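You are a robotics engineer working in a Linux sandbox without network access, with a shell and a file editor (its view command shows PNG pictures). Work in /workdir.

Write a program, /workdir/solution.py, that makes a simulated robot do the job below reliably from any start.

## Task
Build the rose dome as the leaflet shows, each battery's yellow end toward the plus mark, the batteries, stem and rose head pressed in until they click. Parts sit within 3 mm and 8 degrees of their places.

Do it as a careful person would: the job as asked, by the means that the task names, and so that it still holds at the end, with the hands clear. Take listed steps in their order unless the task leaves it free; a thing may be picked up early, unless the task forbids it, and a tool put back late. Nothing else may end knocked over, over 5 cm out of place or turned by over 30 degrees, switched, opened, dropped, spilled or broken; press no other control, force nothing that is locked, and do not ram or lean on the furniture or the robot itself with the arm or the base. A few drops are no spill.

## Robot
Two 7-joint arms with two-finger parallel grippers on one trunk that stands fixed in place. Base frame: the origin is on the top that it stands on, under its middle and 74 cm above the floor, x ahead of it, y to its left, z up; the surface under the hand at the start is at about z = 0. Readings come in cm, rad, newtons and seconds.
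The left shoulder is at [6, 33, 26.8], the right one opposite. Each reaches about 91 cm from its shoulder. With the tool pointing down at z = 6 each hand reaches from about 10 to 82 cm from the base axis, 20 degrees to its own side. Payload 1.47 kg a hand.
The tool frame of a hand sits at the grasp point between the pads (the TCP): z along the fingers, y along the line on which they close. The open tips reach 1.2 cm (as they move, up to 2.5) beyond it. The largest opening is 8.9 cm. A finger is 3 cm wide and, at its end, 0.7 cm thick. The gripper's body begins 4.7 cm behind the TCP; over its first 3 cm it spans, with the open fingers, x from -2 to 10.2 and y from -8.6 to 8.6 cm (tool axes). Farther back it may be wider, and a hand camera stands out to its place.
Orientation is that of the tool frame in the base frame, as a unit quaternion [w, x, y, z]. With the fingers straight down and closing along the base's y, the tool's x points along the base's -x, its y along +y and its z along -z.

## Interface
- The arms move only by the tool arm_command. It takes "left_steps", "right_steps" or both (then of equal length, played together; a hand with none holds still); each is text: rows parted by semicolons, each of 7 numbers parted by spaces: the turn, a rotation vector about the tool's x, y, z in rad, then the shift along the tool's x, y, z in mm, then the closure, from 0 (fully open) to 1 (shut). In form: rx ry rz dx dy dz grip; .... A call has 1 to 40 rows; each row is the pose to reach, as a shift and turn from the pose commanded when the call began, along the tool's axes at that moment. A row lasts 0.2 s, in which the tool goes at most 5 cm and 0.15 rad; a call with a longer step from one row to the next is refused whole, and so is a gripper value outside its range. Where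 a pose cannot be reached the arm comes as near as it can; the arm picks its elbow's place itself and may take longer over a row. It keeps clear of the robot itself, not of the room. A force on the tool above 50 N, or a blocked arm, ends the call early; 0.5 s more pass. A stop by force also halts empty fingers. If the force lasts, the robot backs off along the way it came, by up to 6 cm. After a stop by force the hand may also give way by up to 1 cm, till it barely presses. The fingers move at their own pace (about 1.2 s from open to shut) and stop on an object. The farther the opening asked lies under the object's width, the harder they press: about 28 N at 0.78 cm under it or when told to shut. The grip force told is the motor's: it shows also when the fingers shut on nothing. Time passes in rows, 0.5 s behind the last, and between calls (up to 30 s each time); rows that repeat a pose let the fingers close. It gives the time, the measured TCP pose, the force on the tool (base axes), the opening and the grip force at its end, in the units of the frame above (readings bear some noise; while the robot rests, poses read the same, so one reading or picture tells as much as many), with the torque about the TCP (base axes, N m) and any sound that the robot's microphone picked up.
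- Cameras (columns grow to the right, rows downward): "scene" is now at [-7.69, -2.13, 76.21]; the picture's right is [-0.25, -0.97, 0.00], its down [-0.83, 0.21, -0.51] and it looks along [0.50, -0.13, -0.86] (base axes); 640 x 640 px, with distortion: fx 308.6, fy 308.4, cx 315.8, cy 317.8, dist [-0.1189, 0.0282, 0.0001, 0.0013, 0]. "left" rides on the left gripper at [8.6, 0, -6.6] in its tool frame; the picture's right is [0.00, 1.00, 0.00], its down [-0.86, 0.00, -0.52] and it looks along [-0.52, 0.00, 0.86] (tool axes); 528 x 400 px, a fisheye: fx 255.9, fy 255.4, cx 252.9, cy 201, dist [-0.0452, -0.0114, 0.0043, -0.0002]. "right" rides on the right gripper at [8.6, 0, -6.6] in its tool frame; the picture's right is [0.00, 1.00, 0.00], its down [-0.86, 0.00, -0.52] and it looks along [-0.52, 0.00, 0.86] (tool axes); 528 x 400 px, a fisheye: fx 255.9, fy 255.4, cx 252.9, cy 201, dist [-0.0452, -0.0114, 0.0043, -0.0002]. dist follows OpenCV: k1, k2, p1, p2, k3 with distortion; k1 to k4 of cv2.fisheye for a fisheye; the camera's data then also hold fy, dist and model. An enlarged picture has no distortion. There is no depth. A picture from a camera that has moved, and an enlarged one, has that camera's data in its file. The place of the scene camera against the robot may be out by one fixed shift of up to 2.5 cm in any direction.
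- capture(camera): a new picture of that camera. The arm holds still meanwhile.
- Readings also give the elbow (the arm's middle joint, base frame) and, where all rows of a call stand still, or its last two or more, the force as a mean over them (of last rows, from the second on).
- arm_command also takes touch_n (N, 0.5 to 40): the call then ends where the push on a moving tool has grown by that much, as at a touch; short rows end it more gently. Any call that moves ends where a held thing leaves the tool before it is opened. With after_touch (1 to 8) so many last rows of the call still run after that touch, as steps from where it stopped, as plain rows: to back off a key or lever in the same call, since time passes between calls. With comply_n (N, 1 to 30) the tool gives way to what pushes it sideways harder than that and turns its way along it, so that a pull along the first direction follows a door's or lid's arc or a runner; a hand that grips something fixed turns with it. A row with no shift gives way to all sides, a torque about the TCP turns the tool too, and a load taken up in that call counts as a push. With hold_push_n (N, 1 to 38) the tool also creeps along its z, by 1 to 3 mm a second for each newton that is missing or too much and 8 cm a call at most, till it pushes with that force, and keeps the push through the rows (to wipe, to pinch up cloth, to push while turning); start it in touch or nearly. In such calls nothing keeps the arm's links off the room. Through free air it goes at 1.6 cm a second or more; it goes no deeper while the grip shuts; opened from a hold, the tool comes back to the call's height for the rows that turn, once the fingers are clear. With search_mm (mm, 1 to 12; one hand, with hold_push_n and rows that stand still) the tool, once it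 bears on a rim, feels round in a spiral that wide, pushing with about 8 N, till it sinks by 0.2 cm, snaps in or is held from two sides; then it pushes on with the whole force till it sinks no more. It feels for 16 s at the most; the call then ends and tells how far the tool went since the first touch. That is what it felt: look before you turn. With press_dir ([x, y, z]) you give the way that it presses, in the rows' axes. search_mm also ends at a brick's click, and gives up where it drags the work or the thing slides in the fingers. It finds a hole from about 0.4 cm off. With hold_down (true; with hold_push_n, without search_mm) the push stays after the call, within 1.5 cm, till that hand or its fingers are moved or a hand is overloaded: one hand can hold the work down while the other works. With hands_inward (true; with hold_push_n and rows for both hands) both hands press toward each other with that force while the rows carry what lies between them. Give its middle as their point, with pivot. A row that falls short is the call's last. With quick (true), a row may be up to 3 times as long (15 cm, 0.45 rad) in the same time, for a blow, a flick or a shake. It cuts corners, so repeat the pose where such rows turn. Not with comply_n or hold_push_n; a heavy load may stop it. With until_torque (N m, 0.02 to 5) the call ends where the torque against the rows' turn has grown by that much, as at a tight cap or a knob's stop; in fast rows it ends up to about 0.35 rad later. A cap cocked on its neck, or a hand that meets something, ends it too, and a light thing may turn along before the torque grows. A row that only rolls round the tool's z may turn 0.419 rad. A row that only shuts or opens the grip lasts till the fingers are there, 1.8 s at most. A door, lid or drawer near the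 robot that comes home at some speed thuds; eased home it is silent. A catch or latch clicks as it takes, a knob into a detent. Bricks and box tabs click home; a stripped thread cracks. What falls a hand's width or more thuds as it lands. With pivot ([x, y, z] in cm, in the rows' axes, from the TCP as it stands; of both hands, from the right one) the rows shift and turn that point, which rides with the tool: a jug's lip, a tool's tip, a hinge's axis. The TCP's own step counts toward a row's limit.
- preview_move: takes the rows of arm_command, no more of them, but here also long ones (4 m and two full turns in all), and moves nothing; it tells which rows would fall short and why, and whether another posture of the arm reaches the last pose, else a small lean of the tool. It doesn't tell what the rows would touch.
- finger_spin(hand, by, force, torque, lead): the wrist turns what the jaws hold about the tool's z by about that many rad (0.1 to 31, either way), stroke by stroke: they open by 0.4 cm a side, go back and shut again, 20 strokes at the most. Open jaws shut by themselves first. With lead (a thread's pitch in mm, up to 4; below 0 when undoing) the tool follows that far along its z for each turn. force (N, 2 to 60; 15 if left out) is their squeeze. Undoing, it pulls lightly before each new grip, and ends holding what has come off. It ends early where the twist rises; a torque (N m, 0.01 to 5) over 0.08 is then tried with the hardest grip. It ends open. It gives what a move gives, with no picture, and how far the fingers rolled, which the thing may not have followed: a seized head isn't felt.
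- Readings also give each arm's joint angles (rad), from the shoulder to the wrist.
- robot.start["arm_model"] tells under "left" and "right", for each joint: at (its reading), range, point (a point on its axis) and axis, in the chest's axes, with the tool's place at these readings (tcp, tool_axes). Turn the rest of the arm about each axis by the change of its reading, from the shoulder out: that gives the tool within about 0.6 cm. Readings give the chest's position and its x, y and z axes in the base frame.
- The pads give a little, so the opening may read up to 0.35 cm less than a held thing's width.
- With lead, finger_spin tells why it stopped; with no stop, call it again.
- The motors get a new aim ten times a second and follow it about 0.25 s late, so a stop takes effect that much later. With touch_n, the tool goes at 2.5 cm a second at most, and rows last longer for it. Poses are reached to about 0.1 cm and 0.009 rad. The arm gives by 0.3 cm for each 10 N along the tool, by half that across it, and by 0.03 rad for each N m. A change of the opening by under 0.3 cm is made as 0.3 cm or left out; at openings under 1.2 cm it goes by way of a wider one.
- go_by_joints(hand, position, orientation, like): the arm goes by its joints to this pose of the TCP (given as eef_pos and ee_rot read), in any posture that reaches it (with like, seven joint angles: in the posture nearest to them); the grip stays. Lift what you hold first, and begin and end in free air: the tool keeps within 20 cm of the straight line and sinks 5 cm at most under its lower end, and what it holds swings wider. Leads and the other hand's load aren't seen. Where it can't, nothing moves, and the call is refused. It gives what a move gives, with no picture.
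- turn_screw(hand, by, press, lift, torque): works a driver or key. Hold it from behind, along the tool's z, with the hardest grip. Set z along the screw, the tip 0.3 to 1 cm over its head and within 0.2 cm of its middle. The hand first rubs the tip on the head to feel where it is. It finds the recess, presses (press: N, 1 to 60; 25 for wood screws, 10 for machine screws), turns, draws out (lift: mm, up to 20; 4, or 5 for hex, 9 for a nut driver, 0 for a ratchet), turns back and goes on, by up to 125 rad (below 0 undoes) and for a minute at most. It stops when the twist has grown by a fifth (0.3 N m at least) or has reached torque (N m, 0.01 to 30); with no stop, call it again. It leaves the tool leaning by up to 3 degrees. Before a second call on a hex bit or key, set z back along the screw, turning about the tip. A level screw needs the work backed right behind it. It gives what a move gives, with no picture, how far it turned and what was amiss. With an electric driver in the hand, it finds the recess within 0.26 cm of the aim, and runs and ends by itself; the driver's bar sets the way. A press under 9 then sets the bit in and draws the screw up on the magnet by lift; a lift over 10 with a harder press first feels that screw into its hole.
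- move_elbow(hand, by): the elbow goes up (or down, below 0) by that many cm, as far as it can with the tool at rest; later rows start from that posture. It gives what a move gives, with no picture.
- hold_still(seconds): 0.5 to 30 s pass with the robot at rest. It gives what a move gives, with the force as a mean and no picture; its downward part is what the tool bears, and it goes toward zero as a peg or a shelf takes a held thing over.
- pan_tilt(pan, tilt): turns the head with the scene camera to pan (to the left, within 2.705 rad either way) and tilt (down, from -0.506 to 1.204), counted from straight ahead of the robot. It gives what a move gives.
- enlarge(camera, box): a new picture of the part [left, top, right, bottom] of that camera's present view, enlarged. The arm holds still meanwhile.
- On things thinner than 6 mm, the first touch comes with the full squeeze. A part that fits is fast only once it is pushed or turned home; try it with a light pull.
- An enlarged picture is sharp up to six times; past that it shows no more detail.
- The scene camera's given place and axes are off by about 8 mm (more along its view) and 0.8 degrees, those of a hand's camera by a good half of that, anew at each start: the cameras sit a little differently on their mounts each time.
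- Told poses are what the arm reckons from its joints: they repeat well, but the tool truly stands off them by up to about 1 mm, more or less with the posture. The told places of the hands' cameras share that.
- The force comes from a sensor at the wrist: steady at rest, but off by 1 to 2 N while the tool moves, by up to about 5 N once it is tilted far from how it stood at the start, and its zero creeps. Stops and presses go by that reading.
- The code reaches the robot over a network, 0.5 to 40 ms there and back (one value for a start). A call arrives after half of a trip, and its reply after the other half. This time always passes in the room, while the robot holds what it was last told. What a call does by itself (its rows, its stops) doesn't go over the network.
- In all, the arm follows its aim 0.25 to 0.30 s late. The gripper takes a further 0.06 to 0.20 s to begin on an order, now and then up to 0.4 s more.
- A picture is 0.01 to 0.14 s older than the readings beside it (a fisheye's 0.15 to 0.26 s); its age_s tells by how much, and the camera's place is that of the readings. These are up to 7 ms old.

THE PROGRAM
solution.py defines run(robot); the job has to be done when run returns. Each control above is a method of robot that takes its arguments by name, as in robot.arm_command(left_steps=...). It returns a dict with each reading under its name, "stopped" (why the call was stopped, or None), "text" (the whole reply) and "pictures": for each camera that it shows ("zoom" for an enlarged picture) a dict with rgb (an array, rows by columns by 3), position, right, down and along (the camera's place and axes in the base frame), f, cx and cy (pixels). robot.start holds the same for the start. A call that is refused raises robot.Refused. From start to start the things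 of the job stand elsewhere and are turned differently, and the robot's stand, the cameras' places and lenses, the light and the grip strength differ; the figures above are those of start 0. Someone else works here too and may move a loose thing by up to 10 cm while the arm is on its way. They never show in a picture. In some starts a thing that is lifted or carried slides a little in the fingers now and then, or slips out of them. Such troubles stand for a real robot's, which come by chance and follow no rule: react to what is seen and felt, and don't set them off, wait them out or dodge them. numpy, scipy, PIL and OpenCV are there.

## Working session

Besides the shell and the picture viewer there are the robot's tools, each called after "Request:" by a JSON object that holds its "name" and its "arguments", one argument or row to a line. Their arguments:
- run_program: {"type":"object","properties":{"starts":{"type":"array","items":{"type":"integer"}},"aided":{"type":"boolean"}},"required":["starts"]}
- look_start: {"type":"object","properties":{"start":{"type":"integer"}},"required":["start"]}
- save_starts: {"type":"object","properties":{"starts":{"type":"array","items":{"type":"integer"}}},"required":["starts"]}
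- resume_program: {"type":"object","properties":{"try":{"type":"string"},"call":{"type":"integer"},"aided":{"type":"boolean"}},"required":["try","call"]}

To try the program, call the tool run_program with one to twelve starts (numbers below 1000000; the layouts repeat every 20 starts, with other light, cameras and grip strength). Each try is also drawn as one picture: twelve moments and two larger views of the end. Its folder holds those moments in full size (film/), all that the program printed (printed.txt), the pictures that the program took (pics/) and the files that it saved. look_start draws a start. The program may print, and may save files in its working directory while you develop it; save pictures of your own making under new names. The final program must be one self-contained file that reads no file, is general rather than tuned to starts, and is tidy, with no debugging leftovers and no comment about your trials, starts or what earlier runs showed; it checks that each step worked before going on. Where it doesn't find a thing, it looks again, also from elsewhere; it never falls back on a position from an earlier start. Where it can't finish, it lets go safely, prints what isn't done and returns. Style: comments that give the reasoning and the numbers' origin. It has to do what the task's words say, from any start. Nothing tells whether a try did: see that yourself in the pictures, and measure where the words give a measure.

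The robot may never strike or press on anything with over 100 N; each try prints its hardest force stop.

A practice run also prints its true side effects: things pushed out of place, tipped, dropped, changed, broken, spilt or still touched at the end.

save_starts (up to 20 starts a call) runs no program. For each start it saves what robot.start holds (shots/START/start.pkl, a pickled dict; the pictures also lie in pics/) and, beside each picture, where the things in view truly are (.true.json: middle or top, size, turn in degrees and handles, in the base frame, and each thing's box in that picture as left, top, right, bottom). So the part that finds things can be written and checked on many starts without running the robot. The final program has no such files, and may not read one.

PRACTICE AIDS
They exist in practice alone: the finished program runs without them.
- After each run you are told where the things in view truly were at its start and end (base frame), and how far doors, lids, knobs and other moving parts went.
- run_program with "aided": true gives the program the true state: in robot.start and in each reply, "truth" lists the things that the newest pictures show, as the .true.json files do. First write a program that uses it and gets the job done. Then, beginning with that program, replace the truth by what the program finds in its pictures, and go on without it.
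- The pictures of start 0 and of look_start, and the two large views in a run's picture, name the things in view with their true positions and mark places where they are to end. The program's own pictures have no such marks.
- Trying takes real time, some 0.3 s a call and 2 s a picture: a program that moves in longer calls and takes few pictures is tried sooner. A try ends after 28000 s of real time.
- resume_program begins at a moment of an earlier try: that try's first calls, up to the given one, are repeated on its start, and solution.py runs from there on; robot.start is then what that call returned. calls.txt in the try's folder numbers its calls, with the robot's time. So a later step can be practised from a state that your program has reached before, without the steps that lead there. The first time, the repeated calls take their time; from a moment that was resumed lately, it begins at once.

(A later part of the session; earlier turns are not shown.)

```bash
cd /workdir && sed -n 285,323p dev/h_job.py; cat dev/g_cell.py
```

```text
                    part.seat, part.pose = None, pose or part.pose
            raise Trouble(f"the {lowest.name} sits turned on the stem")

    def line_up(self, hand, part):
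        """Bring the part over the best of its seats and measure both; gives that seat."""
        seats = self.free_seats(part)
        ways = [[pose * hand.held.inverse() for pose in way] for way in self.ways_in(part)]
        costs = self.reach(hand, ways, hand.gap, self.built())
        points = self.base.pose(np.vstack([all_round(outline) for outline in self.landmarks()]))
        for i in np.argsort(costs)[:4]:
            views = np.isfinite(costs[i]) and self.sight(hand, ways[i][0], points, ways[i], self.built())
            if views:
                self.gauge_base(views, *self.landmarks())
                self.gauge_held(hand)
                hand.glide(ways[i][0])
                return seats[i]
        raise Trouble("there is no room to bring it over the base")

    def sink(self, hand, goal, till=-0.8, force=3, step=0.4):
        """Go straight down, at most till so far over goal; True if the load bears on something first."""
        if hand.aim.p[2] < goal.p[2] + till:
            return False
        stopped = hand.follow([Pose(at_height(hand.aim.p, goal.p[2] + till), goal.R)], step=step, touch_n=force)
        if stopped: log("lowered", hand.pose.p - goal.p, "F", hand.force - getattr(self, "unloaded", 0), "M", hand.reading("moment"), hand.gap, force)   #D
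        return bool(stopped)

    def lower(self, hand, pose):
        """Lower the part to pose, feeling for the way in where it lands on a rim. True when it is down."""
        part = hand.part
        goal, clicks = pose * hand.held.inverse(), self.clicks
        hand.glide(Pose(at_height(goal.p, hand.aim.p[2]), goal.R))
        self.unloaded = hand.force
        # The force reads up to 2 N off while the tool moves, so a first light touch may be none.
        if all(self.sink(hand, goal, part.lead + 0.4, force) for force in (3, 5)):
            return False
        for force in part.pushes:
            # A stop takes 0.25 s, so the rim is passed slowly.
            bears = self.sink(hand, goal, part.lead - 0.5, force, 0.15) or self.sink(hand, goal, force=force, step=0.3)
            over = hand.pose.p[2] - goal.p[2]
# ---------------------------------------------------------------- looking round

# From 55 cm up, seven pictures cover the top within the arms' reach: (hand, x, y).
SURVEY = [(0, 52, 36), (0, 26, 44), (0, 22, 8), (1, 46, -2), (1, 44, -36), (1, 24, -48), (1, 16, -14)]
# Views of the base that tell a camera's shift from its turn: (bearing, lean, distance, to the side).
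CALIBRATION = [(-2, 0, 24, 0), (-1, -0.37, 22, 9), (0, 0, 30, -11), (0, 0.24, 20, 0), (1, -0.28, 26, -9), (2, 0, 22, 9)]
# Pairs of moves of the tool that give two views some 8 cm apart, with their costs; rolling needs the least room.
SIGHTS = [(Pose(a * Y), Pose(b * Y), cost)
          for a, b, cost in ((-4.5, 4.5, 0), (4.5, -4.5, 0), (7, 0, 1.5), (-7, 0, 1.5), (-2.5, 2.5, 3))]
SIGHTS.append((Pose(R=rot(-0.4 * UP)), Pose(R=rot(0.4 * UP)), 4))


class Cell(Table):
    """The two arms at the table, and how they look at it."""

    def __init__(self, robot):
        super().__init__()
        self.robot, self.last, self.clicks = robot, robot.start, 0
        self.calibrated = False
        self.hands = [Hand(self, "left"), Hand(self, "right")]

    def note(self, reply):
        """Take in the robot's reply; it may tell of a click, or that a part has slipped out."""
        self.last = reply
        self.clicks += "snap" in str(reply.get("heard"))
        if reply.get("heard"): log("HEARD", reply["heard"])   #D
        for hand in self.hands:
            if hand.part and ("left the tool" in str(reply["stopped"]) or not hand.grips(hand.part)):
                log("SLIP", hand.part.name, hand.pose(hand.held.p), hand.gap, hand.reading("finger_force"), reply["stopped"])   #D
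                part, hand.part, hand.aim = hand.part, None, hand.pose
                part.last_place = hand.pose((hand.held * Pose(part.middle)).p)
                raise Lost(part, "has slipped out of the fingers")

    def bumped(self, hand, how):
        """A hand has met something in free air. No hand goes down again till the tallest thing is found anew."""
        tall = self.base if self.dome.seat or not self.dome.pose else self.dome
        self.blind = True
        raise Lost(tall, f"may be what stopped the {hand.name} hand: {how}")

    def park(self, hand):
        """Out to its own side and high up, where it is in nobody's way."""
        place = np.array([-4, 74 * np.sign(hand.chain.shoulder[1]), 38])
        if length(hand.pose.p - place) > 5 and hand.go([[Pose(place, pointing_down(side))] for side in ROUND]) is None:
            raise Trouble(f"the {hand.name} arm finds no way to the side")

    def overhead(self, hand, point, height=42.0):
        """Bring the camera over point, and the hand higher than any loose thing. False if it can't."""
        if self.blind:
            hand.rise(32)
        self.park(hand.other)
        R = pointing_down(0, -0.3)   # so the point lies clear of the fingers in the picture
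        point = at_height(point, 0)
        tool = hand.vantage(Pose(point + height * UP - R @ hand.camera.p, R), point + beads(6, 2, 0, 12)[:, :3])
        side = heading(bearing(R[:, 0]))
        spins = [upright(point, turn) * Pose(-point) for turn in ROUND]
        for lower in (0, 4, 9, 15):
            for shifts in ([0], [7, -7], [14, -14]):
                ways = [[spin * tool.shifted(by * side - lower * UP)] for by in shifts for spin in spins]
                if hand.go(ways, need=1.5) is not None:
                    return True
        return False

    def survey_view(self, which, x, y):
        hand, point = self.hands[which], np.array([x, y, 0.0])
        views = [hand.shot(point, 31)] if self.overhead(hand, point, 55) else []
        if views and hand.mount.p.any(): show("find", views, [])   #D
        return views

    def survey(self):
        """Find all things, and find out how the hands' cameras truly sit."""
        for hand in self.hands:
            hand.rise(38)
        views = [(self.hands[spot[0]], view) for spot in SURVEY for view in self.survey_view(*spot)]
        for thing in self.things:
            self.spot(thing, [view for _, view in views])
        for thing in (self.leaflet, self.dome, self.base):
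            if thing.pose is None:
                self.find(thing)
        self.blind = False
        for hand in self.hands[::-1]:
            self.calibrate(hand)
        self.calibrated = True
        for hand, view in views:
            view.camera = view.told * hand.mount
        # Till now two views could disagree by so much that one battery passed for both.
        rough = {thing: thing.place for thing in self.things if thing.pose and thing is not self.base}
        for battery in self.parts[:2]:
            battery.pose = None
        for thing, near in rough.items():
            if not self.spot(thing, [view for _, view in views if view.shows(near)], near, 4, 0.8) and thing.rests:
                thing.pose = None
                self.spot(thing, [view for _, view in views])
        log_things(self)   #D

    def views_round(self, near):
        """Views from over a place, then from all the survey's places, then from beside each of those."""
        spots = [(int(near[1] < 0), *near[:2])] + sorted(SURVEY, key=lambda spot: length(spot[1:] - near[:2]))
        return (self.survey_view(which, x + dx, y + dy) for dx, dy in ((0, 0), (7, -7)) for which, x, y in spots)

    def find(self, thing):
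        """Look for a thing where it last was, and from there on everywhere."""
        log("FIND", thing.name)   #D
        self.record(thing, None)
        self.blind |= thing in (self.dome, self.base)
        if thing.rests and self.calibrated:
            self.pick_out(thing)
        else:
            any(self.spot(thing, views) for views in self.views_round(thing.last_place))
        if thing.pose is None:
            raise Trouble(f"the {thing.name} is nowhere to be seen")
        self.blind = not all(tall.pose for tall in (self.leaflet, self.dome, self.base))

    def leads(self, part, views, patches):
        """Where in the views a fallen part may lie, the likeliest place first.

        It seldom rolls farther than 35 cm, but that range grows with each look in vain.
        """
        near = part.last_place
        places = [place for view in views if patches for place in self.strays(part, view)]
        places += [place for view in views if part is self.ring for place in self.edgewise(view)]
        leads = [(length((place - near)[:2]), place) for place in places]
        leads += [(10.0, near)] * self.plausible(part, near)   # on the moss, green does not show
        if self.spot(part, views):
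            leads.append((min(length((part.place - near)[:2]), 5.0), part.place))
        part.pose, part.last_place = None, near
        return [place for far, place in sorted(leads, key=lambda lead: lead[0]) if far < 35 + 2 * len(part.misses)]

    def pick_out(self, part):
        """Look for a part that may have fallen, at up to eight places from close by, and record how it lies."""
        looked, pose, best = [], None, SEEN + 0.05
        twins = [other.place for other in self.parts if other.name == part.name and other.pose]
        self.mind_dome(self.hands[int(part.last_place[1] < 0)])
        for count, views in enumerate(self.views_round(part.last_place)):
            # Much else is as pale as the ring, so such patches only count once its shape has not shown anywhere.
            for place in self.leads(part, views, part is not self.ring or count > len(SURVEY)):
                # Another green thing may score up to 0.4; more than that is the part itself.
                if best < 0.45 and len(looked) < 8 and all(length((place - other)[:2]) > 2.5 for other in looked):
                    looked.append(place)
                    found, score = self.size_up(part, place)
                    if found and any(length(found.p - twin) < 1 for twin in twins):
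                        score = 0.0   # that is the other battery
                    part.misses += [place] * ((score < SEEN) + (score < 0.2))
                    if score > best:
                        pose, best = found, score
            if pose or len(looked) == 8:
                break
        self.record(part, pose)
        if pose:
            part.misses = part.misses if best < 0.45 else []
            part.lies(self.base.place if self.on_base(part) else None)

    def size_up(self, part, place):
        """The pose in which the part best explains what is seen at a place from four sides, and its score."""
        place = at_height(place, self.floor(place))
        points, views = place + beads(5, 1, 0, 8)[:, :3], []
        for hand in self.hands[::1 if place[1] > 0 else -1]:
            hand.set_gap(7)
            sides = bearing(place - hand.chain.shoulder) + np.array([1, -1, 0, 2, -2, np.pi])
            for lean, side in product((0, 0.45, -0.6), sides):
                if len(views) < (2 if lean else 4):
                    views += self.sight(hand, Pose(place, pointing_down(side, lean)) * Pose(-9 * UP), points) or []
            if views:
                pose, score = part.gauge_resting(views, place)   #D
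                show("rest_" + part.name, views, [(pose, part.outline)])   #D
                log("size up", part.name, pose.p, "tilt %.0f score %.2f" % (np.degrees(pose.tilt), score))   #D
                return pose, score   #D
                return part.gauge_resting(views, place)   #F
        return None, 0.0

    def glance(self, hand, thing):
        """Look down on a thing and its neighbours before the hand goes among them."""
        place = thing.place
        hand = next((one for one in (hand, hand.other) if self.overhead(one, place)), None)
        if hand is None:
            raise Trouble(f"no hand finds a way over the {thing.name}")
        view = hand.shot(at_height(place, 0), 22)
        # Small things are easily mixed up as long as the cameras are not calibrated.
        missing = self.refresh(view, self.things[1:] if self.calibrated else [self.base, self.dome])
        show(f"glance_{thing.name}", view, [(t.pose, t.outline) for t in self.things if t.pose])   #D
        log("glance", thing.name, hand.name, thing.place, "missing", [t.name for t in missing])   #D
        if self.dome in missing or thing in missing:
            raise Lost(self.dome if self.dome in missing else thing)

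    def mind_dome(self, hand):
        """The loose dome is tall enough for an arm to strike, so it is looked at anew before each trip down."""
        if self.dome.pose and not self.dome.seat:
            self.glance(hand, self.dome)

    def own_fingers(self, hand):
        """A view of the fingertips, their edges in it, and the tool's pose that goes with the told camera."""
        hand.set_gap(1.5)
        hand.follow([self.backdrop(hand, hand.aim(2 * UP), 2.0)])
        view, outline = hand.shot(hand.pose(2 * UP), 3.0), tips_outline(hand.gap)
        view.tool = None   # so that the fingers don't count as hiding themselves
        tool = view.told * hand.camera.inverse()
        guesses = [tool.shifted(by * view.camera.axis) for by in np.linspace(-1.8, 1.8, 13)]
        seen, _ = fit([view], outline, search(view, outline, guesses, 1.8, view.camera.axis)[0], [0.5] * 3 + [0.02] * 3)
        *edges, weights = find_edges(view, seen, outline, 0.06)
        show("tips", view, [(seen, outline)])   #D
        return view, (*edges, weights * (weights.mean() > 0.85)), tool

    def calibrate(self, hand):
        """The camera's true mount, from six views of the base; done again if the base was moved meanwhile."""
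        for _ in range(3):
            try:
                self.mind_dome(hand)
                self.glance(hand, self.base)
            except Lost as lost:
                self.find(lost.thing)
            middle = self.base.pose(3 * UP)
            outward = bearing(middle - hand.chain.shoulder)
            views, poses = [], []
            self.park(hand.other)
            for side, lean, away, aside in CALIBRATION:
                ways, costs = [], []
                for turn, back, mirror in product((0, 0.3, -0.3, 0.6, -0.6, 1, -1), (0, 6, 12), (1, -1)):
                    R = pointing_down(outward + side + turn, lean)
                    ways.append([Pose(middle + R @ (mirror * aside * Y - hand.camera((away + back) * UP)), R)])
                    costs.append(3 * abs(turn) + 0.3 * back + 3 * (mirror < 0))
                # Things are known to about 2 cm so far.
                if hand.go(ways, costs, need=3.0) is not None:
                    view = hand.shot(middle, 6.5)
                    pose, score = locate([view], base_outline, [self.base.pose], 2.5, [1, 1, 1, 0.05, 0.05, 0.1])
                    if score > 0.5:
                        views.append(view)
                        poses.append(pose)
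            self.overhead(hand, middle)
            if len(views) >= 4:
                found = [find_edges(view, pose, base_outline, 0.06) for view, pose in zip(views, poses)]
                hand.camera.p = np.mean([view.tool.inverse()(view.told.p) for view in views], 0)
                tips, edges, tool = self.own_fingers(hand)
                mount, base = calibrate(views + [tips], found + [edges], poses[0], tool)
                m0, _ = calibrate(views + [tips], found + [(*edges[:3], 0 * edges[3])], poses[0], tool)   #D
                log("tips", hand.name, edges[3].mean().round(2), "free", [round(float(beside(tips, tool, edges, tips.told * m0)[i].mean()), 3) for i in (np.r_[0:8, 16:24], np.r_[8:16], np.r_[24:32])], m0.p)   #D
                misses = [length(view.pixels(pose(DECK * UP)) - view.pixels(base(DECK * UP), view.told * mount))
                          / view.scale(base.p) for view, pose in zip(views, poses)]
                log("mount", hand.name, mount.p, rotvec(mount.R), base.p, np.degrees(base.yaw).round(1), np.array(misses))   #D
                if max(misses) < 0.25:
                    hand.mount = mount
                    return self.record(self.base, base)
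        raise Trouble(f"the {hand.name} camera does not get a steady view of the base")

    def sight(self, hand, near, points, then=(), touched=None):
        """Two pictures of points, from either side of the pose near; None if there is no room.

        They are taken in a posture from which the hand can go on through the poses then, so
        that the arm's own errors are the same in looking and in working.
        """
        self.park(hand.other)
        # Leaning more than this, the camera would look level, into the clutter of the room.
        near = near * Pose(R=rot(max(0, np.arcsin(-near.R[2, 0]) - 0.45) * Y))
        for back in (0, 3, 8, 15):
            start = near.shifted(back * unit(UP - near.axis))
            pairs = [(start * a, start * b) for a, b, _ in SIGHTS]
            pairs = [(hand.vantage(a, points), hand.vantage(b, points)) for a, b in pairs] + pairs
            ways = [[a, a.toward(b, 0.5), b, *(b.toward(pose, 0.5) for pose in then[:1]), *then] for a, b in pairs]
            chosen = hand.go(ways, [cost + plain for plain in (0, 3) for _, _, cost in SIGHTS], touched=touched)
            if chosen is not None:
                views = [hand.shot(points, 1.3)]
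                hand.glide(ways[chosen][2])
                return views + [hand.shot(points, 1.3)]
        return None

    def backdrop(self, hand, point, radius):
        """A pose near by in which the camera sees this part of the hand's load against the bare table."""
        tool = hand.aim
        shifts = np.arange(0, 15.1, 2.5)[:, None] * heading(ROUND)[:, None]
        places = (tool.p + shifts).reshape(-1, 3)
        q, ok = hand.chain.solve(places, np.tile(tool.R, (len(places), 1, 1)), np.tile(hand.q, (len(places), 1)))
        ok &= (hand.room(q, hand.gap) > 1.5) & (np.abs(q - hand.q).max(1) < 0.8)
        eye = tool(hand.camera.p)
        farther = np.linspace(1.2, eye[2] / max(eye[2] - point[2], 2), 12)[:, None]
        cone = np.hstack([eye + farther * (point - eye), farther * radius])
        bare = room_left(cone + np.pad(places - tool.p, ((0, 0), (0, 1)))[:, None], self.obstacles()[2:])
        merit = np.minimum(bare, 0).reshape(len(ROUND), -1) - 0.1 * length(shifts)
        # A place counts only if those on the way to it are free as well.
        merit[:, 1:][~np.minimum.accumulate(ok.reshape(merit.shape)[:, 1:], 1)] = -np.inf
        return Pose(places[merit.argmax()], tool.R)
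```

```bash
cd /workdir && sed -n 1,290p dev/e_things.py
```

```text
# ---------------------------------------------------------------- the things on the table

ABOVE = 100 * UP
SEEN = 0.3      # the share of an outline that has to be found for a thing to count as there
FIXED = 0.002   # as a spread: this turn is not to be fitted


def by_hue(rows):
    """The same rows, deaf to brightness: shadows and black things then count for nothing."""
    cues = rows[:, 9:]
    tinted = np.ptp(cues, axis=1, keepdims=True) > 0
    return np.hstack([rows[:, :9], np.where(tinted, 1.5 * (cues - cues.mean(1, keepdims=True)), cues)])


def colourless(rows):
    """The same rows, for which any change of colour counts."""
    return rows * ([1] * 9 + [0] * 3)


def widened(rows, by):
    """The same rows, scanned with a longer step from inside to outside."""
    return rows * ([1] * 6 + [by] * 3 + [1] * 3)


def beads(radius, z, size, count, turn=0.0):
    """So many spheres of this size on a level circle."""
    middles = radius * heading(turn + np.arange(count) * TURN / count) + z * UP
    return np.column_stack([middles, np.full(count, size)])


def pole(heights, size):
    return np.array([(0, 0, z, size) for z in heights], float)


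class Thing:
    """Something that is found from above and that the arms keep clear of."""

    middle = np.zeros(3)   # the point by which it is found, in its own frame
    raised = 0.0           # how high its foot is expected
    rests = ()             # the ways in which it may lie after a fall: (tilt, bearing of the tilt's axis) in degrees
    askew = False          # it lies so that the scan does not know it

    def __init__(self, name, outline, solid, turns, core, sure, plan=None, pitch=0.25):
        self.name, self.outline = name, outline
        self.solid = np.vstack(solid)   # spheres that fill it
        self.top = (self.solid[:, 2] + self.solid[:, 3]).max()
        self.turns = turns              # how often it looks the same in a full turn; 0: round
        self.core = core                # radius of the patch of table that it has to itself
        self.sure = sure                # scan score from which it counts as seen
        self.plan = outline(ABOVE) if plan is None else plan   # what the scan looks for
        self.pitch = pitch              # the scan's cell
        self.pose = None                # unknown till it is seen, and while it is held
        self.seat = None                # its pose in the base's frame, once it is built in
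        self.last_place = 30 * X        # where to begin looking for it
        self.misses = []                # places where a close look did not find it

    @property
    def place(self):
        return self.pose(self.middle)

    def yaws(self):
        """Steps that move its outer edge by under three scan cells."""
        if not self.turns:
            return np.zeros(1)
        span = TURN / self.turns
        return np.linspace(0, span, int(span * length(self.plan[:, :2]).max() / (2.6 * self.pitch)) + 2)[:-1]

    def from_scan(self, pose, view):
        """Its pose, given where the scan found its plan; of like turns the one it had before."""
        if self.pose is None or self.turns == 1:
            return pose
        turn = wrap(pose.yaw - self.pose.yaw, TURN / self.turns) if self.turns else 0.0
        return upright(pose.p, self.pose.yaw + turn)

    def gauge(self, views, guess):
        """Its exact pose from close views, with the share of its outline that was seen there."""
        turns = np.linspace(-0.35, 0.35, 9) if self.turns else [0.0]
        return locate(views, self.outline, [guess * Pose(R=rot(turn * UP)) for turn in turns], 1.6,
                      [0.3, 0.3, 0.5, FIXED, FIXED, 0.1 if self.turns else FIXED])

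    def spheres(self, pose):
        return placed(pose.p[None], pose.R[None], self.solid)[0]

    def lowest(self, pose):
        """The height of its underside."""
        return pose.p[2] if pose.tilt < 0.1 else (self.spheres(pose)[:, 2:] @ [1, -1]).min()

    def extent(self, pose):
        """Points all over what is measured of it, by which a picture is framed."""
        return pose(all_round(self.outline))

    def obstacles(self):
        return [balls(self.spheres(self.pose))]


class Board(Thing):
    """A wooden plate; parts may lie on it."""

    def __init__(self, name, half, pegs, turns, sure, pitch):
        super().__init__(name, slab_outline(*half), pegs, turns, 0, sure, pitch=pitch)
        self.half = np.array(half)

    def from_scan(self, pose, view):
        """Fingers pass close by its edges and pegs, so the scan's coarse steps are not good enough."""
        pose = super().from_scan(pose, view)
        exact, score = fit([view], self.outline, pose, [0.4, 0.4, FIXED, FIXED, FIXED, 0.04], 0.8)
        return exact if score > 0.3 else pose

    def obstacles(self):
        return super().obstacles() + [block(self.pose, self.half)]


class Base(Thing):
    def __init__(self):
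        cradles = [(x, y, 2.8, 1.0) for x in (-1.9, 0, 1.9) for y in (CRADLE_Y, -CRADLE_Y)]
        super().__init__("base", base_outline, [cradles, pole([3.0, 3.9, 4.8, 5.7], 0.72)], 1, 7.0, 0.72,
                         base_outline(ABOVE)[::2], 0.33)
        # What the scan sees of it when the cover hides its marks, and when the dome is on as well.
        covered = np.vstack([rim(PLINTH_TOP, PLINTH_R, PAPER, n=48), by_hue(rim(DECK + 1.5, 5.2, GREEN))])
        knob = np.vstack([rim(PLINTH_TOP + FLANGE, 1.7, YELLOW, n=16), rim(PLINTH_TOP + KNOB_TOP, 1.0, YELLOW, n=8)])
        self.covered, self.domed = (Thing("base", None, self.solid, 0, 7.0, sure, plan, 0.33)
                                    for sure, plan in ((0.6, covered), (0.3, np.vstack([covered, knob]))))

    def from_scan(self, pose, view):
        """The parts are lined up with its marks, so the scan's steps of 10 degrees are not good enough.

        The batteries' yellow and green ends lie 60 degrees from the marks, and the scan may take them for those.
        """
        exact, score = max((fit([view], base_outline, pose * Pose(R=rot(turn * UP)),
                                [0.4, 0.4, FIXED, FIXED, FIXED, 0.15], 0.6) for turn in np.radians([0, 60, -60])),
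                           key=lambda found: found[1])
        return exact if score > 0.3 else pose

    def obstacles(self):
        return super().obstacles() + [cylinder(self.pose.p, PLINTH_R, PLINTH_TOP), cylinder(self.pose.p, 5.3, DECK)]


class Leaflet(Thing):
    def __init__(self):
        super().__init__("leaflet", leaflet_outline, [pole([0], 0)], 1, 0, 0.45,
                         widened(leaflet_outline(ABOVE), 1.5), 0.5)

    def yaws(self):
        return np.radians(np.arange(-30, 31, 2.0))   # it stands facing the robot

    def obstacles(self):
        back, face = self.pose.inverse(), unit([-LEAFLET_TOP, 0, LEAFLET_BACK])

        def distance(points):
            p = back(points)
            return np.maximum.reduce([p @ face, np.abs(p[..., 1]) - 21, p[..., 2] - LEAFLET_TOP, p[..., 0] - 19.3])
        return [distance]


# ---------------------------------------------------------------- the parts and their grips

ROUND = np.arange(16) * TURN / 16
LEANS = (0.0, 0.22, -0.22, 0.42, -0.42, 0.6, -0.6)
STANDING = 0.6   # up to this tilt a part stands on its foot


def grips(sides, leans, low, contact, width, across=0.0, ahead=0.0):
    """Grips from above, as (tool pose in the part's frame, cost), the camera toward each of sides.

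    The fingers' lowest corner is at height low, and at height contact the pads' middle is on
    the part's axis, but for across (along the tool's y) and ahead (the axis toward the camera).
    """
    made = []
    for lean in leans:
        slope, rise = np.tan(abs(lean)) + 1e-9, contact - low
        covered = min(rise / slope, 2 * FINGER_HALF / np.cos(lean) - rise * slope)
        way = 1 if lean >= 0 else -1
        for side in sides:
            R = pointing_down(side, lean)
            corner = low * UP + (way * (covered - rise * slope) / 2 - ahead) * heading(side)
            made.append((Pose(corner + R @ [-way * FINGER_HALF, across, -tip_reach(width)], R),
                         3 * abs(lean) + 8 * lean ** 2))
    return made


def along_leaves(count, leans, low, contact, width, across):
    """One pad on a leaf's tip, the other against the two leaves opposite."""
    leaves = np.arange(count) * TURN / count
    return [grip for way in (1, -1)
            for grip in grips(leaves + way * np.pi / 2, leans, low, contact, width, way * across)]


def from_below(ups, depth, width):
    """Grips that reach so far up from a part's foot and lean toward one of the sides that may then be turned up."""
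    over = Pose(R=rot(np.pi * X))
    # Over the table the hand can lean by 0.65 rad toward its camera, and by 1.1 rad away from it.
    return [(over * grip, 25 * (2.2 - abs(lean) - (1.1 if lean > 0 else 0.65)))
            for lean in (1.1, 0.8, 0.65, 0.55, 0.4, -0.85, -1.0, -1.1, -1.4)
            for grip, _ in grips(np.pi * (lean < 0) - np.array(ups), [lean], -depth, -depth / 2, width)]


def from_beside(sides, leans, height, past, width):
    """Grips of a part that lies on one of its sides: they lean so far from its axis, toward the side that is up.

    The fingertips' corner that is farther from the part's foot is at this height of it, so far past its axis.
    """
    made = []
    for lean in leans:
        for side in sides:
            R = pointing_down(side + np.pi * (lean < 0), lean)
            corner = height * UP - past * heading(side)
            made.append((Pose(corner + R @ [np.sign(lean) * FINGER_HALF, 0, -tip_reach(width)], R),
                         6 * abs(abs(lean) - 1.3)))
    return made


def lying(foot, axis):
    """The pose of a round part with this foot and axis, its x upward."""
    return Pose(foot, axes_from(axis, np.cross(axis, UP) + 1e-6 * Y))


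class Part(Thing):
    """A thing that is built in: how it is gripped and where it goes."""

    click = False    # it has to be pressed home
    heavy = False    # it has to hang straight
    clear = False    # the camera sees through it
    green = False    # it is hard to tell from the green build behind it
    squeeze = 0.0    # the opening that is asked for to hold it
    pushes = 3, 6, 4, 9  # the forces with which it is helped onto its guide and along it
    slack = 0.4      # it is down when it bears within so much of its height
    play = 0.6       # seen farther from the axis, it is not on its guide
    seen = SEEN      # the share of its outline from which it counts as being the right way up
    tint = GREEN     # how it stands out from the table
    overturned = None   # the hold by which it is turned over when it lies upside down
    sideways = None     # the hold by which it is built in straight from lying on its side

    def fitting(self, grips, widths, wide, height, lead, **traits):
        self.usual = grips, widths, wide
        self.hold_by(self.usual)
        self.loose = wide          # the opening with which the fingers leave it in the build
        self.height = height       # of its foot in the finished dome
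        self.lead = lead           # how far above that it meets what guides it
        self.held_outline = self.outline
        self.fast = False          # whether it has clicked
        vars(self).update(traits)
        return self

    def hold_by(self, hold):
        """A hold: a list of grips, the least and greatest opening while they hold, and the opening before."""
        self.hold = self.grips, self.widths, self.wide = hold
        self.tries = np.zeros(len(self.grips))   # how often each grip has come to nothing

    def lies(self, post):
        """Choose the hold for the way it has come to lie; post: where the base is, if it lies on that."""
        tilt = self.pose.tilt
        self.hold_by(tilt > 1.9 and self.overturned or tilt > STANDING and self.sideways or self.usual)
        if self.hold is self.sideways and not self.turns:
            self.pose = lying(self.pose.p, self.pose.axis)

    @property
    def askew(self):
        return self.pose.tilt > 0.25

    def weigh(self, views, outline, guess):
        """Gives a fit's merit, pose and score. Upside down much is the same, so it counts the edges explained."""
        pose, score = fit(views, outline, guess, [0.3, 0.3, 0.3, 0.15, 0.15, 0.15])
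        return (score - 0.3) * sum(len(in_picture(view, pose, outline)[0]) for view in views), pose, score

    def try_rest(self, views, place, tilt, bearing, outline, reach=4.5):
        """Weigh one of the ways in which it may lie, at its best turn and within reach of place."""
        rest = Pose(R=rot(np.radians(tilt) * heading(np.radians(bearing))))
        rest = rest.shifted(-at_height(rest(self.solid[:, :3].mean(0)), self.lowest(rest)))
        yaws = np.arange(0, TURN if tilt % 180 else TURN / (self.turns or 50), 0.13)
        guess = max((upright(place, yaw) * rest for yaw in yaws),
                    key=lambda guess: sum(search(view, outline, [guess], reach)[1] for view in views[::2]))
        return self.weigh(views, outline, locate(views, outline, [guess], reach, [0.3, 0.3, 0.5, 0.15, 0.15, 0.15])[0])

    def gauge_resting(self, views, place):
        """Its pose near place, whichever way up it lies; it may also lean on something by some 25 degrees."""
        found = [self.try_rest(views, place, *rest, self.outline) for rest in self.rests]
        if max(score for *_, score in found) < 0.45:
            found += [self.try_rest(views, place, tilt + 25, bearing, self.outline)
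                      for tilt, _ in self.rests[:2] for bearing in (90, -90, 0)]
        log("  rests", [(round(m), round(np.degrees(p.tilt)), round(s, 2)) for m, p, s in found])   #D
        return max(found, key=lambda one: one[0])[1:]

    def seats(self):
        """Its poses in the finished dome, in the base's frame; the leaflet lines all up with x."""
        count = self.turns or len(ROUND)
        return [upright(self.height * UP, k * TURN / count) for k in range(count)]

    def gauge_built(self, views, due):
        """Its pose in the build. Green on green, any edge counts; clutter alone then scores under 0.3."""
        if self.clear:
```

```bash
cd /workdir && sed -n 290,548p dev/e_things.py
```

```text
        if self.clear:
            return locate(views, dome_foot_outline, [due], 0.9, [0.3, 0.3, FIXED, FIXED, FIXED, FIXED])
        if self.green:
            pose, score = fit(views, lambda eye: colourless(self.outline(eye)), due,
                              [0.15, 0.15, 0.2, FIXED, FIXED, 0.08 if self.turns else FIXED])
            if score > 0.42:
                return pose, score
        return self.gauge(views, due)

    def gauge_held(self, view, guess):
        """Its pose in the fingers. One view tells depth poorly, so that is trusted unless it has slid."""
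        spread = np.array([0.3, 0.15, 0.04, 0.02, 0.05, 0.1 if self.turns else FIXED])
        found, _ = search(view, self.held_outline, [guess], 1.3, view.tool.axis)
        fits = [fit([view], self.held_outline, start, spread, frame=view.tool.R) for start in (guess, found)]
        # Mostly it has stayed where it was; a slide has to explain clearly more edges.
        stayed, slid = (score * len(in_picture(view, pose, self.held_outline)[0]) for pose, score in fits)
        pose, score = fits[int(slid > 1.15 * stayed)]
        if length(pose.p - guess.p) > 0.25:
            spread[2], spread[4] = 0.5, 0.12
            pose, score = fit([view], self.held_outline, pose, spread, frame=view.tool.R)
        return pose, score


class Battery(Part):
    def __init__(self):
        solid = [(x, 0, CELL_R, CELL_R) for x in np.linspace(-1.8, 1.8, 5)]
        super().__init__("battery", battery_outline, solid, 1, 1.0, 0.75, by_hue(battery_outline(ABOVE)))
        # The fingers have to fit between the cradle's lugs, 3.4 cm apart and 1.1 cm above its foot.
        # It first bears on the clips, 0.65 cm above its place.
        self.fitting(grips([0, np.pi], LEANS, 0.25, 1.1, 1.4), (1.1, 1.7), 2.7, CRADLE_Z + 0.05, 1.5,
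                     click=True, slack=0.9, loose=2.2, rests=[(0, 0)])

    def rolled(self, pose, post=None):
        """The same pose with the grips on top; leaning by 0.2 rad, the inner finger misses the post."""
        along, middle = pose.R[:, 0], pose(CELL_R * UP)
        across = unit(np.cross(UP, along))
        roll = 0 if post is None else -0.2 * np.sign(across @ (middle - post))
        return Pose(middle, axes_from(np.cross(along, across), across) @ rot(roll * X)) * Pose(-CELL_R * UP)

    def lies(self, post):
        super().lies(post)
        self.pose = self.rolled(self.pose, post)

    def seats(self):
        return [self.rolled(Pose([0, side * CRADLE_Y, self.height]), np.zeros(3)) for side in (1, -1)]


class Ring(Part):
    """It may come to stand on its edge, and only its lamps tell its top from its foot."""

    def __init__(self):
        super().__init__("light ring", ring_outline, [beads(1.7, 0.55, 0.58, 12)], 8, 2.0, 0.73,
                         ring_outline(ABOVE)[:56], 0.2)
        self.fitting(grips(ROUND, LEANS, 0.2, 0.7, 4.3), (3.8, 4.9), 5.8, 5.2, 1.2,
                     seen=0.5, tint=3 * BRIGHT, rests=[(0, 0), (180, 0), (90, 0)])
        self.overturned = from_below(ROUND, 1.0, 4.3), *self.usual[1:]
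        # On its edge, it is a pale bar from above.
        arc = 2.2 * (UP + heading(np.linspace(0.4, np.pi - 0.4, 9))[:, [0, 2, 1]])
        ends = [stroke((2.2 * way, -0.4, 2.2), (2.2 * way, 0.4, 2.2), way * X, BRIGHT, 3) for way in (1, -1)]
        self.bar = np.vstack([edge_rows(arc + 0.55 * way * Y, X, way * Y, BRIGHT) for way in (1, -1)] + ends)

    def try_rest(self, views, place, tilt, bearing, outline, reach=4.5):
        if tilt == 90:   # its edges are faint then, and a wide search would take the fingers' for them
            outline, reach = partial(ring_outline, standing=True), 2.0
        _, pose, _ = super().try_rest(views, place, tilt, bearing, outline, reach)
        return max((self.weigh(views, outline, pose * face * Pose(R=rot(turn * UP)))
                    for face in (Pose(), Pose(1.1 * UP, rot(np.pi * X))) for turn in np.arange(4) * TURN / 32),
                   key=lambda one: one[0])


class Rose(Part):
    """It lies on its side, x upward. The pads take its bloom from above; the tool leans to stand it up."""

    middle = BLOOM_Z * UP
    askew = False

    def __init__(self):
        solid = [pole([BLOOM_Z], BLOOM_R), pole([0.6], 0.85), pole([1.8], 1.1)]
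        super().__init__("rose head", socket_outline, solid, 0, 2.0, 0.85, by_hue(rim(BLOOM_R, 2.3, RED)), 0.4)
        made = []
        for lean in np.radians([35, 45, 55, 65, 75, 85]):
            for side in (0.0, 0.2, -0.2):
                R = pointing_down(side, lean)
                # The tips reach 1.3 cm past the bloom's middle.
                made.append((Pose(self.middle + R[:, 2] * (1.3 - tip_reach(5.0)), R),
                             2 * abs(lean - 0.9) + 5 * abs(side)))
        self.fitting(made, (4.0, 5.9), 7.0, 11.6, 0.9, click=True, green=True, play=1.6, tint=RED, rests=[(75, 0)])
        self.sideways = self.usual

    def bloom(self, views, guess):
        """The middle of the red ball near guess, or None."""
        points = []
        for view in views:
            red = view.shades[..., 0] - view.shades[..., 1:].max(-1) > 0.55
            pixels = np.argwhere(ndimage.binary_opening(red))[:, ::-1].astype(np.int32)
            pixels = pixels[length(pixels - view.pixels(guess)) < 3.6 * view.scale(guess)]
            if len(pixels) < 6 * view.scale(guess) ** 2:   # its outline holds about 15 square cm
                return None
            hull = cv2.moments(cv2.convexHull(pixels))
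            points.append(view.camera.p + view.rays(np.array([hull["m10"], hull["m01"]]) / hull["m00"]))
        return crossing([view.camera.p for view in views], points, guess)

    def pointing(self, views, bloom):
        """Its pose with the socket in the greenest of all directions round the bloom."""
        k = np.arange(1500) + 0.5   # a golden-angle spiral spreads directions evenly
        rise = 1 - 2 * k / len(k)
        ways = heading(2.39996 * k) * np.sqrt(1 - rise ** 2)[:, None] + UP * rise[:, None]
        ways = ways[ways[:, 2] > -0.42]   # lower, the socket would be in the table
        score = 0
        for view in views:
            green = view.shades[..., 1] - view.shades[..., 0]
            green = cv2.GaussianBlur(np.clip(green - np.median(green), 0, 0.3), (0, 0), 0.35 * view.scale(bloom))
            score = score + sample(green, view.pixels(bloom + 3.6 * ways)[:, None])[:, 0]
        return lying(bloom + BLOOM_Z * ways[score.argmax()], -ways[score.argmax()])

    def from_scan(self, pose, view):
        return self.pointing([view], pose.p + BLOOM_R * UP)

    def gauge(self, views, guess):
        bloom = self.bloom(views, guess(self.middle))
        if bloom is None:
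            return guess, 0.0
        if guess.tilt < 0.3:   # upright, it hides its socket
            return guess.shifted(bloom - guess(self.middle)), 1.0
        # The sepals are green too, and may draw the first guess half a centimetre aside.
        rough = self.pointing(views, bloom)
        fits = [fit(views, socket_outline, lying(foot, bloom - foot), [0.3, 0.3, 0.3, 0.1, 0.1, 0.1], 0.4)
                for foot in (rough.p, *rough(0.45 * heading(ROUND[::4])))]
        pose, score = max(fits, key=lambda found: found[1])
        return lying(pose.p, bloom - pose.p), score

    gauge_built = gauge

    def gauge_resting(self, views, place):
        return self.gauge(views, lying(place + BLOOM_R * UP + BLOOM_Z * X, -X))

    def extent(self, pose):
        return pose(np.vstack([np.zeros(3), self.middle + BLOOM_R * np.vstack([np.eye(3), -np.eye(3)])]))

    def gauge_held(self, view, guess):
        """Squeezed, the bloom stays where it is but may turn, so the socket is looked for all round."""
        found, _ = search(view, socket_outline, [guess], 1.3, view.camera.axis)
        pose, score = fit([view], socket_outline, found, [0.3, 0.3, 0.3, 0.1, 0.1, 0.1])
        return Pose(pose.p, between(guess.axis, guess(self.middle) - pose.p) @ guess.R), score


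class Bow(Part):
    """It is soft: the fingers squash it along the line on which they close, and it springs back."""

    def __init__(self):
        loops = [beads(r, z, size, 2) for r, z, size in ((2.2, 0.8, 0.6), (3.7, 1.0, 1.0), (3.9, 1.9, 0.9))]
        tails = [beads(r, 0.4, size, 2, np.radians(-48)) for r, size in ((2.4, 0.5), (3.9, 0.8))]
        super().__init__("bow", bow_outline, [pole([0.6], 1.4), *loops, *tails], 2, 1.5, 0.62,
                         by_hue(bow_outline(ABOVE)))
        # The pads take its ring between loops and tails; asked for 1.95 cm, they hold it with about 7 N.
        # The ring is oval then, yet just wide enough for the knob's edge to enter, at which it springs round.
        self.fitting(grips([-0.47, np.pi - 0.47], LEANS, 0.2, 0.8, 2.4), (1.6, 3.2), 4.3, PLINTH_TOP + FLANGE,
                     KNOB_TOP - FLANGE, squeeze=1.95, tint=RED, rests=[(0, 0), (180, 0), (144, 0), (90, 155)])
        self.overturned = from_below([np.pi / 2, -np.pi / 2], 0.45, 2.4), self.widths, 3.8

    def gauge_built(self, views, due):
        """The knob tells where it has to be; only its turn is open."""
        def outline(eye):
            return past_post(bow_outline(eye), eye, KNOB_R, KNOB_TOP - FLANGE)
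        return max((fit(views, outline, due * Pose(R=rot(turn * UP)), [0.1, 0.1, 0.2, FIXED, FIXED, 0.05])
                    for turn in np.linspace(-0.48, 0.48, 13)), key=lambda found: found[1])

    def gauge_held(self, view, guess):
        across = guess.R.T @ view.tool.R[:, 1]
        squash = np.eye(3) - (1 - view.gap / (2 * BOW_R)) * np.outer(across, across)
        self.held_outline = moved(Pose(R=squash), bow_outline)
        pose, score = super().gauge_held(view, guess)
        return pose * Pose(R=rot(-0.035 * UP)), score   # springing round, it turns by some 2 degrees


class Leaves(Part):
    """So many leaves round a hub that slides down the stem; on_side: its tilt on the hub's foot and two leaves."""

    green = True

    def __init__(self, name, edges, count, height, leaf, sure, pitch, on_side, blot=()):
        outline = partial(leaves_outline, edges, height)
        solid = [pole([0.6, height - 0.6], 0.65)] + [beads(r, z, size, count) for r, z, size in leaf]
        super().__init__(name, outline, solid, count, 0.7, sure, np.vstack([outline(ABOVE)[:-48], *blot]), pitch)
        gaps = (np.arange(count) + 0.5) * TURN / count   # between its leaves
        self.edges = edges
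        self.rests = [(0, 0), (180, 0), (on_side, np.degrees(gaps[0]) + 90)]
        self.overturned = from_below(gaps + np.pi, 0.75, 1.3), (1.0, 1.7), 2.7

    def twist(self, views, due, span, within):
        """Its pose if it is clearly seen turned on its hub by more than within (and up to span), else None.

        The hub looks the same at any turn, so only the leaves are fitted. Clutter alone scores up to 0.4.
        """
        fits = [fit(views, lambda eye: colourless(self.edges), due * Pose(R=rot(turn * UP)),
                    [0.05, 0.05, 0.08, FIXED, FIXED, 0.05], 0.2, due.R) for turn in np.arange(-span, span, 0.09)]
        straight = [score for pose, score in fits if abs(wrap((due.inverse() * pose).yaw, TURN / self.turns)) < within]
        pose, score = max(fits, key=lambda found: found[1])
        log("  leaves", self.name, "%.0f %.2f %.2f" % (np.degrees(wrap((due.inverse() * pose).yaw, TURN / self.turns)), score, max(straight, default=0)))   #D
        return pose if score > max(straight + [0.35]) + 0.1 else None

    def gauge_held(self, view, guess):
        """The hub may roll between the pads while they close."""
        pose, score = super().gauge_held(view, guess)
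        rolled = self.twist([view], pose, 0.54, np.radians(3))
        return super().gauge_held(view, rolled) if rolled else (pose, score)


def make_parts():
    """The parts in the leaflet's order."""
    solid = [beads(3.9, 1.3, 1.35, 16), beads(2.0, 1.4, 1.3, 6), pole([2.8], 1.25)]
    cover = Part("moss cover", cover_outline, solid, 0, 5.0, 0.65,
                 by_hue(np.vstack([rim(1.5, 5.2, GREEN), rim(4, 1.2, -YELLOW, n=12)])), 0.4)
    cover.fitting(grips(ROUND, LEANS, 2.95, 3.6, 2.3), (1.9, 2.7), 3.8, DECK, 1.75, rests=[(0, 0)])

    shaft = np.vstack([rim(z, STEM_R, GREEN, n=8) for z in (3, 4, 5, 6, 7, 7.5)] + [rim(2, HUB_R, GREEN, n=16)])
    solid = [pole(np.arange(0.3, 7.5, 0.59), 0.33), pole([1.8], 0.68)]
    stem = Part("stem", stem_outline, solid, 0, 0.7, 0.5, shaft, 0.2)
    # It stands in a socket of the peg board. The tips take it just over its collar, and push on that.
    stem.fitting(grips(ROUND, LEANS[:3], 2.1, 3.6, 0.6, ahead=0.7), (0.3, 0.9), 2.4, 4.8, 1.6,
                 click=True, green=True, raised=1.2, held_outline=stem_foot_outline, rests=[(94, 0), (0, 0)])
    # Lying, it is pinched with the fingers' lower corner 0.1 cm over the table, and the other one clear of its collar.
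    pinches = [(grip, cost + height - 5) for height, past in ((5.0, 0.3), (6.5, 0.26), (7.6, 0.2))
               for grip, cost in from_beside([0], (1.05, 1.2, 1.55, -1.2, -1.35, -1.5), height, past, 0.6)]
    stem.sideways = pinches, stem.widths, 1.7

    pair = Leaves("leaf pair", PAIR, 2, 1.8, [(1.5, 1.1, 0.8), (2.5, 1.3, 1.2), (3.8, 1.5, 0.8)], 0.7, 0.25, 71)
    # Pinched by its leaves' edges it would roll; leaning, the fingers reach its hub with one corner.
    pair.fitting(grips([0, np.pi], [0.42, -0.42], 0.9, 1.3, 1.3) + grips([0, np.pi], [0.6, -0.6], 0.7, 1.1, 1.3),
                 (1.1, 1.7), 2.7, 6.8, 5.7)
    # On its side it is too squat to be tipped up: it would only slide. The fingers' edge has to pass the leaves,
    # which begin 0.9 cm from its foot and stand out 1.15 cm above its axis.
    pair.sideways = [grip for lean in (1.15, 1.24, 1.3) for grip in from_beside(
        [np.pi / 2, -np.pi / 2], (-lean, lean), 0.9 - 1.5 / np.tan(lean), 0.35, 1.3)], (1.0, 1.7), 2.3

    trio = Leaves("leaf trio", TRIO, 3, 1.8, [(1.4, 1.2, 0.6), (2.3, 1.2, 0.8)], 0.72, 0.25, 51)
    trio.fitting(along_leaves(3, LEANS, 0.3, 1.3, 4.8, 0.78), (3.4, 5.3), 6.2, 8.6, 3.9)

    # From far up its small leaves blur, so it is also scanned as a green blot.
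    star = Leaves("sepal star", STAR, 5, 1.2, [(1.4, 1.0, 0.45)], 0.5, 0.2, 49,
                  [widened(by_hue(rim(1.1, 1.55, GREEN, n=20)), 3.5)])
    star.fitting(along_leaves(5, LEANS, 0.2, 1.05, 3.45, 0.17), (2.7, 3.9), 4.8, 10.4, 2.1)

    # The thin gold band is scanned as two steps, each with its inner sample on the band.
    band = [rim(0.2, DOME_R - 0.1 + 0.27 * way, way * (YELLOW + DARK), n=24) for way in (1, -1)]
    solid = [beads(5.1, 1.0, 1.0, 16), pole([6.1, 9, 11.6], 6.1), pole([18, 19.7], 1.2)]
    dome = Part("dome", knob_outline, solid, 0, 5.8, 0.36,
                np.vstack(band + [rim(FLANGE, 1.66, YELLOW, n=32), rim(20.5, KNOB_R, YELLOW, n=16)]))
    dome.fitting(grips(ROUND, LEANS[:5], 18.5, 19.7, 2.1), (1.7, 2.5), 4.0, PLINTH_TOP, 3.6, heavy=True, clear=True,
                 pushes=(3, 3, 3), slack=0.7, play=0.9, held_outline=band_outline)
    return [Battery(), Battery(), cover, Ring(), stem, pair, trio, star, Rose(), dome, Bow()]


def make_boards():
    """The peg board, with the stem's socket at (-8.5, 4), and the small battery rest."""
    pegs = [(0, 4, 1.7, 0.3), (8.5, 4, 1.7, 0.3), (-5.5, -4.5, 1.7, 0.3), (5.5, -4.5, 1.7, 0.3), (-8.5, 4, 1.9, 0.9)]
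    return [Board("peg board", (12, 8, 1.0), pegs, 2, 0.55, 0.5),
            Board("rest", (4, 4, 0.8), [pole([0], 0)], 4, 0.58, 0.33)]
```

```bash
cd /workdir && grep -nE "^(=====|TROUBLE|TRUE|size up|STOP|SLIP|DROPPED|VERDICT|turned|tipped|plan bow|closed|lowered|gauge )" runs/055_start2533/log.txt | awk 'f{print} /===== bow/{f=1}' | head -70 | cut -c1-220; ls runs/055_start2533 | head -20; ls runs/055_start2533 | wc -l
```

```text
364:plan bow 10 [(1.9, 'r', -0.0, 0.65), (2.3, 'r', 0.22, 0.69), (2.6, 'r', -0.0, 0.65)]
367:plan bow 8 [(1.9, 'r', -0.0, 0.65), (2.4, 'r', 0.22, 0.69), (2.9, 'r', -0.0, 0.65)]
369:gauge [ 37.55 -38.41   0.04] moved [-0.02 -0.24  0.04] yaw 18.2 tilt 0.0 score 0.75
370:closed 2.2 8.5 off [-0.03 -0.01  0.03] F [ 0.4 -0.6  0.8]
371:DROPPED bow [ 37.46 -35.36   8.58] [-0.58 -1.15  0.  ]
372:TROUBLE bow the bow was dropped
373:===== bow 1192.9
379:size up bow [ 37.77 -31.68   2.52] tilt 144 score 0.50
380:TRUE bow ([38.3, -31.1, 1.4], 144)
381:plan bow 14 [(1.3, 'r', -1.1, 2.56), (3.0, 'l', -1.1, 2.56), (7.8, 'r', 1.4, 2.27)]
382:plan bow 14 [(1.3, 'r', -1.1, 2.56), (3.0, 'l', -1.1, 2.56), (7.8, 'r', 1.4, 2.27)]
384:gauge [ 37.86 -31.78   2.45] moved [ 0.09 -0.1  -0.06] yaw 139.2 tilt 143.6 score 0.40
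385:TROUBLE bow the fingers met something on their way down
386:===== bow 1246.3
387:plan bow 14 [(3.8, 'r', -1.1, 2.49), (5.5, 'l', -1.1, 2.49), (7.8, 'r', 1.4, 2.2)]
388:plan bow 14 [(3.8, 'r', -1.1, 2.49), (5.5, 'l', -1.1, 2.49), (7.8, 'r', 1.4, 2.2)]
390:gauge [ 37.89 -31.79   2.54] moved [ 0.03 -0.01  0.09] yaw 139.0 tilt 143.6 score 0.49
391:closed 2.17 9.3 off [0.04 0.   0.48] F [ 1.  -0.7  4.5]
392:turned over 42.45070934114446 [ 37.51 -32.51   6.08]
397:size up bow [ 37.11 -31.93   2.59] tilt 145 score 0.42
400:size up bow [34.08 -3.57  2.49] tilt 88 score 0.04
401:TRUE bow ([36.6, -31.4, 1.4], 144)
402:plan bow 15 [(3.1, 'r', -1.1, 2.61), (3.8, 'l', -1.1, 2.61), (8.1, 'r', 1.4, 2.32)]
403:plan bow 15 [(3.1, 'r', -1.1, 2.61), (3.8, 'l', -1.1, 2.61), (8.1, 'r', 1.4, 2.32)]
405:gauge [ 37.23 -32.18   2.2 ] moved [ 0.12 -0.25 -0.39] yaw -148.0 tilt 145.0 score 0.50
406:closed 2.2 11.1 off [-0.05 -0.06  0.45] F [-0.1 -0.8  0.2]
407:turned over 42.841836627956795 [ 37.47 -32.51   6.05]
412:size up bow [ 38.87 -27.75   2.57] tilt 144 score 0.49
413:TRUE bow ([38.8, -28.6, 1.4], 144)
414:plan bow 8 [(1.1, 'r', -1.1, 2.61), (6.8, 'r', 1.4, 2.32), (9.0, 'r', -0.8, 2.68)]
415:plan bow 8 [(1.1, 'r', -1.1, 2.61), (6.8, 'r', 1.4, 2.32), (9.0, 'r', -0.8, 2.68)]
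417:gauge [ 38.8  -27.64   2.51] moved [-0.07  0.1  -0.06] yaw 0.9 tilt 144.2 score 0.54
418:closed 2.2 7.4 off [ 0.06 -0.05  0.12] F [ 2.9 -1.9  4. ]
419:turned over 42.71725412616496 [ 37.52 -32.53   6.01]
424:size up bow [ 32.64 -35.18   2.49] tilt 143 score 0.52
425:TRUE bow ([33.3, -34.7, 1.4], 144)
426:plan bow 12 [(1.3, 'r', -1.1, 2.52), (1.9, 'l', -1.1, 2.52), (7.6, 'r', 1.4, 2.22)]
427:plan bow 12 [(1.3, 'r', -1.1, 2.52), (1.9, 'l', -1.1, 2.52), (7.6, 'r', 1.4, 2.22)]
429:gauge [ 32.88 -34.97   2.83] moved [0.24 0.21 0.34] yaw 126.8 tilt 143.1 score 0.36
430:closed 2.17 7.4 off [-0.04  0.05  0.28] F [0.7 0.5 2.1]
431:turned over 42.40988100759132 [ 32.5  -32.49   6.02]
436:size up bow [ 32.65 -27.93   2.48] tilt 143 score 0.54
437:TRUE bow ([32.6, -28.8, 1.4], 144)
438:plan bow 11 [(2.1, 'r', -1.1, 2.51), (7.3, 'r', 1.4, 2.22), (9.7, 'l', -0.8, 2.58)]
439:plan bow 11 [(2.1, 'r', -1.1, 2.51), (7.3, 'r', 1.4, 2.22), (9.7, 'l', -0.8, 2.58)]
441:gauge [ 32.77 -27.88   2.55] moved [0.12 0.05 0.06] yaw -24.6 tilt 143.4 score 0.49
442:closed 2.17 8.5 off [0.04 0.03 0.07] F [ 2.7 -1.2  2.5]
443:turned over 42.79063908428427 [ 32.52 -32.46   6.09]
448:size up bow [ 30.7  -26.96   2.45] tilt 144 score 0.58
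449:TRUE bow ([30.5, -27.8, 1.4], 144)
450:plan bow 10 [(4.5, 'r', -1.1, 2.48), (8.2, 'r', 1.4, 2.2), (8.9, 'l', -0.8, 2.55)]
451:plan bow 10 [(4.5, 'r', -1.1, 2.48), (8.2, 'r', 1.4, 2.2), (8.9, 'l', -0.8, 2.55)]
453:gauge [ 30.87 -26.83   2.47] moved [0.17 0.13 0.01] yaw -32.9 tilt 144.3 score 0.50
454:closed 2.17 7.6 off [-0.07 -0.01  0.16] F [ 0.5 -1.5  5.8]
456:turned over 42.781346954993026 [ 45.03 -32.52   6.06]
461:size up bow [ 42.65 -29.84   2.57] tilt 144 score 0.46
462:TRUE bow ([42.9, -29.1, 1.4], 144)
463:TROUBLE bow it does not come to stand on its foot
464:===== bow 1718.8
465:plan bow 14 [(1.1, 'r', -1.1, 2.62), (4.3, 'l', -1.1, 2.62), (6.8, 'r', 1.4, 2.33)]
466:plan bow 14 [(1.1, 'r', -1.1, 2.62), (4.3, 'l', -1.1, 2.62), (6.8, 'r', 1.4, 2.33)]
468:gauge [ 42.59 -30.06   2.29] moved [-0.06 -0.23 -0.28] yaw 146.3 tilt 144.0 score 0.46
469:closed 2.29 11.2 off [-0.03  0.04  0.25] F [-1.5  1.4  5.5]
470:turned over 42.42490739822363 [ 42.52 -32.5    7.09]
475:size up bow [ 40.1  -29.67   2.54] tilt 144 score 0.47
476:TRUE bow ([40.3, -30.4, 1.4], 144)
477:plan bow 11 [(1.5, 'r', -1.1, 2.57), (7.3, 'r', 1.4, 2.28), (8.8, 'r', -0.8, 2.64)]
478:plan bow 11 [(1.5, 'r', -1.1, 2.57), (7.3, 'r', 1.4, 2.28), (8.8, 'r', -0.8, 2.64)]
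480:gauge [ 40.06 -29.5    2.4 ] moved [-0.04  0.18 -0.13] yaw 13.7 tilt 144.2 score 0.47
481:closed 2.48 11.8 off [ 0.07 -0.05  0.41] F [ 3.1 -2.5  3.4]
calls.txt
cp0.pkl
cp1.pkl
cp10.pkl
cp2.pkl
cp3.pkl
cp4.pkl
cp5.pkl
cp6.pkl
cp7.pkl
cp8.pkl
cp9.pkl
film
film.png
log.txt
m001_glance_dome.pkl
m002_glance_base.pkl
m003_tips.pkl
m004_glance_dome.pkl
m005_glance_base.pkl
1038
```

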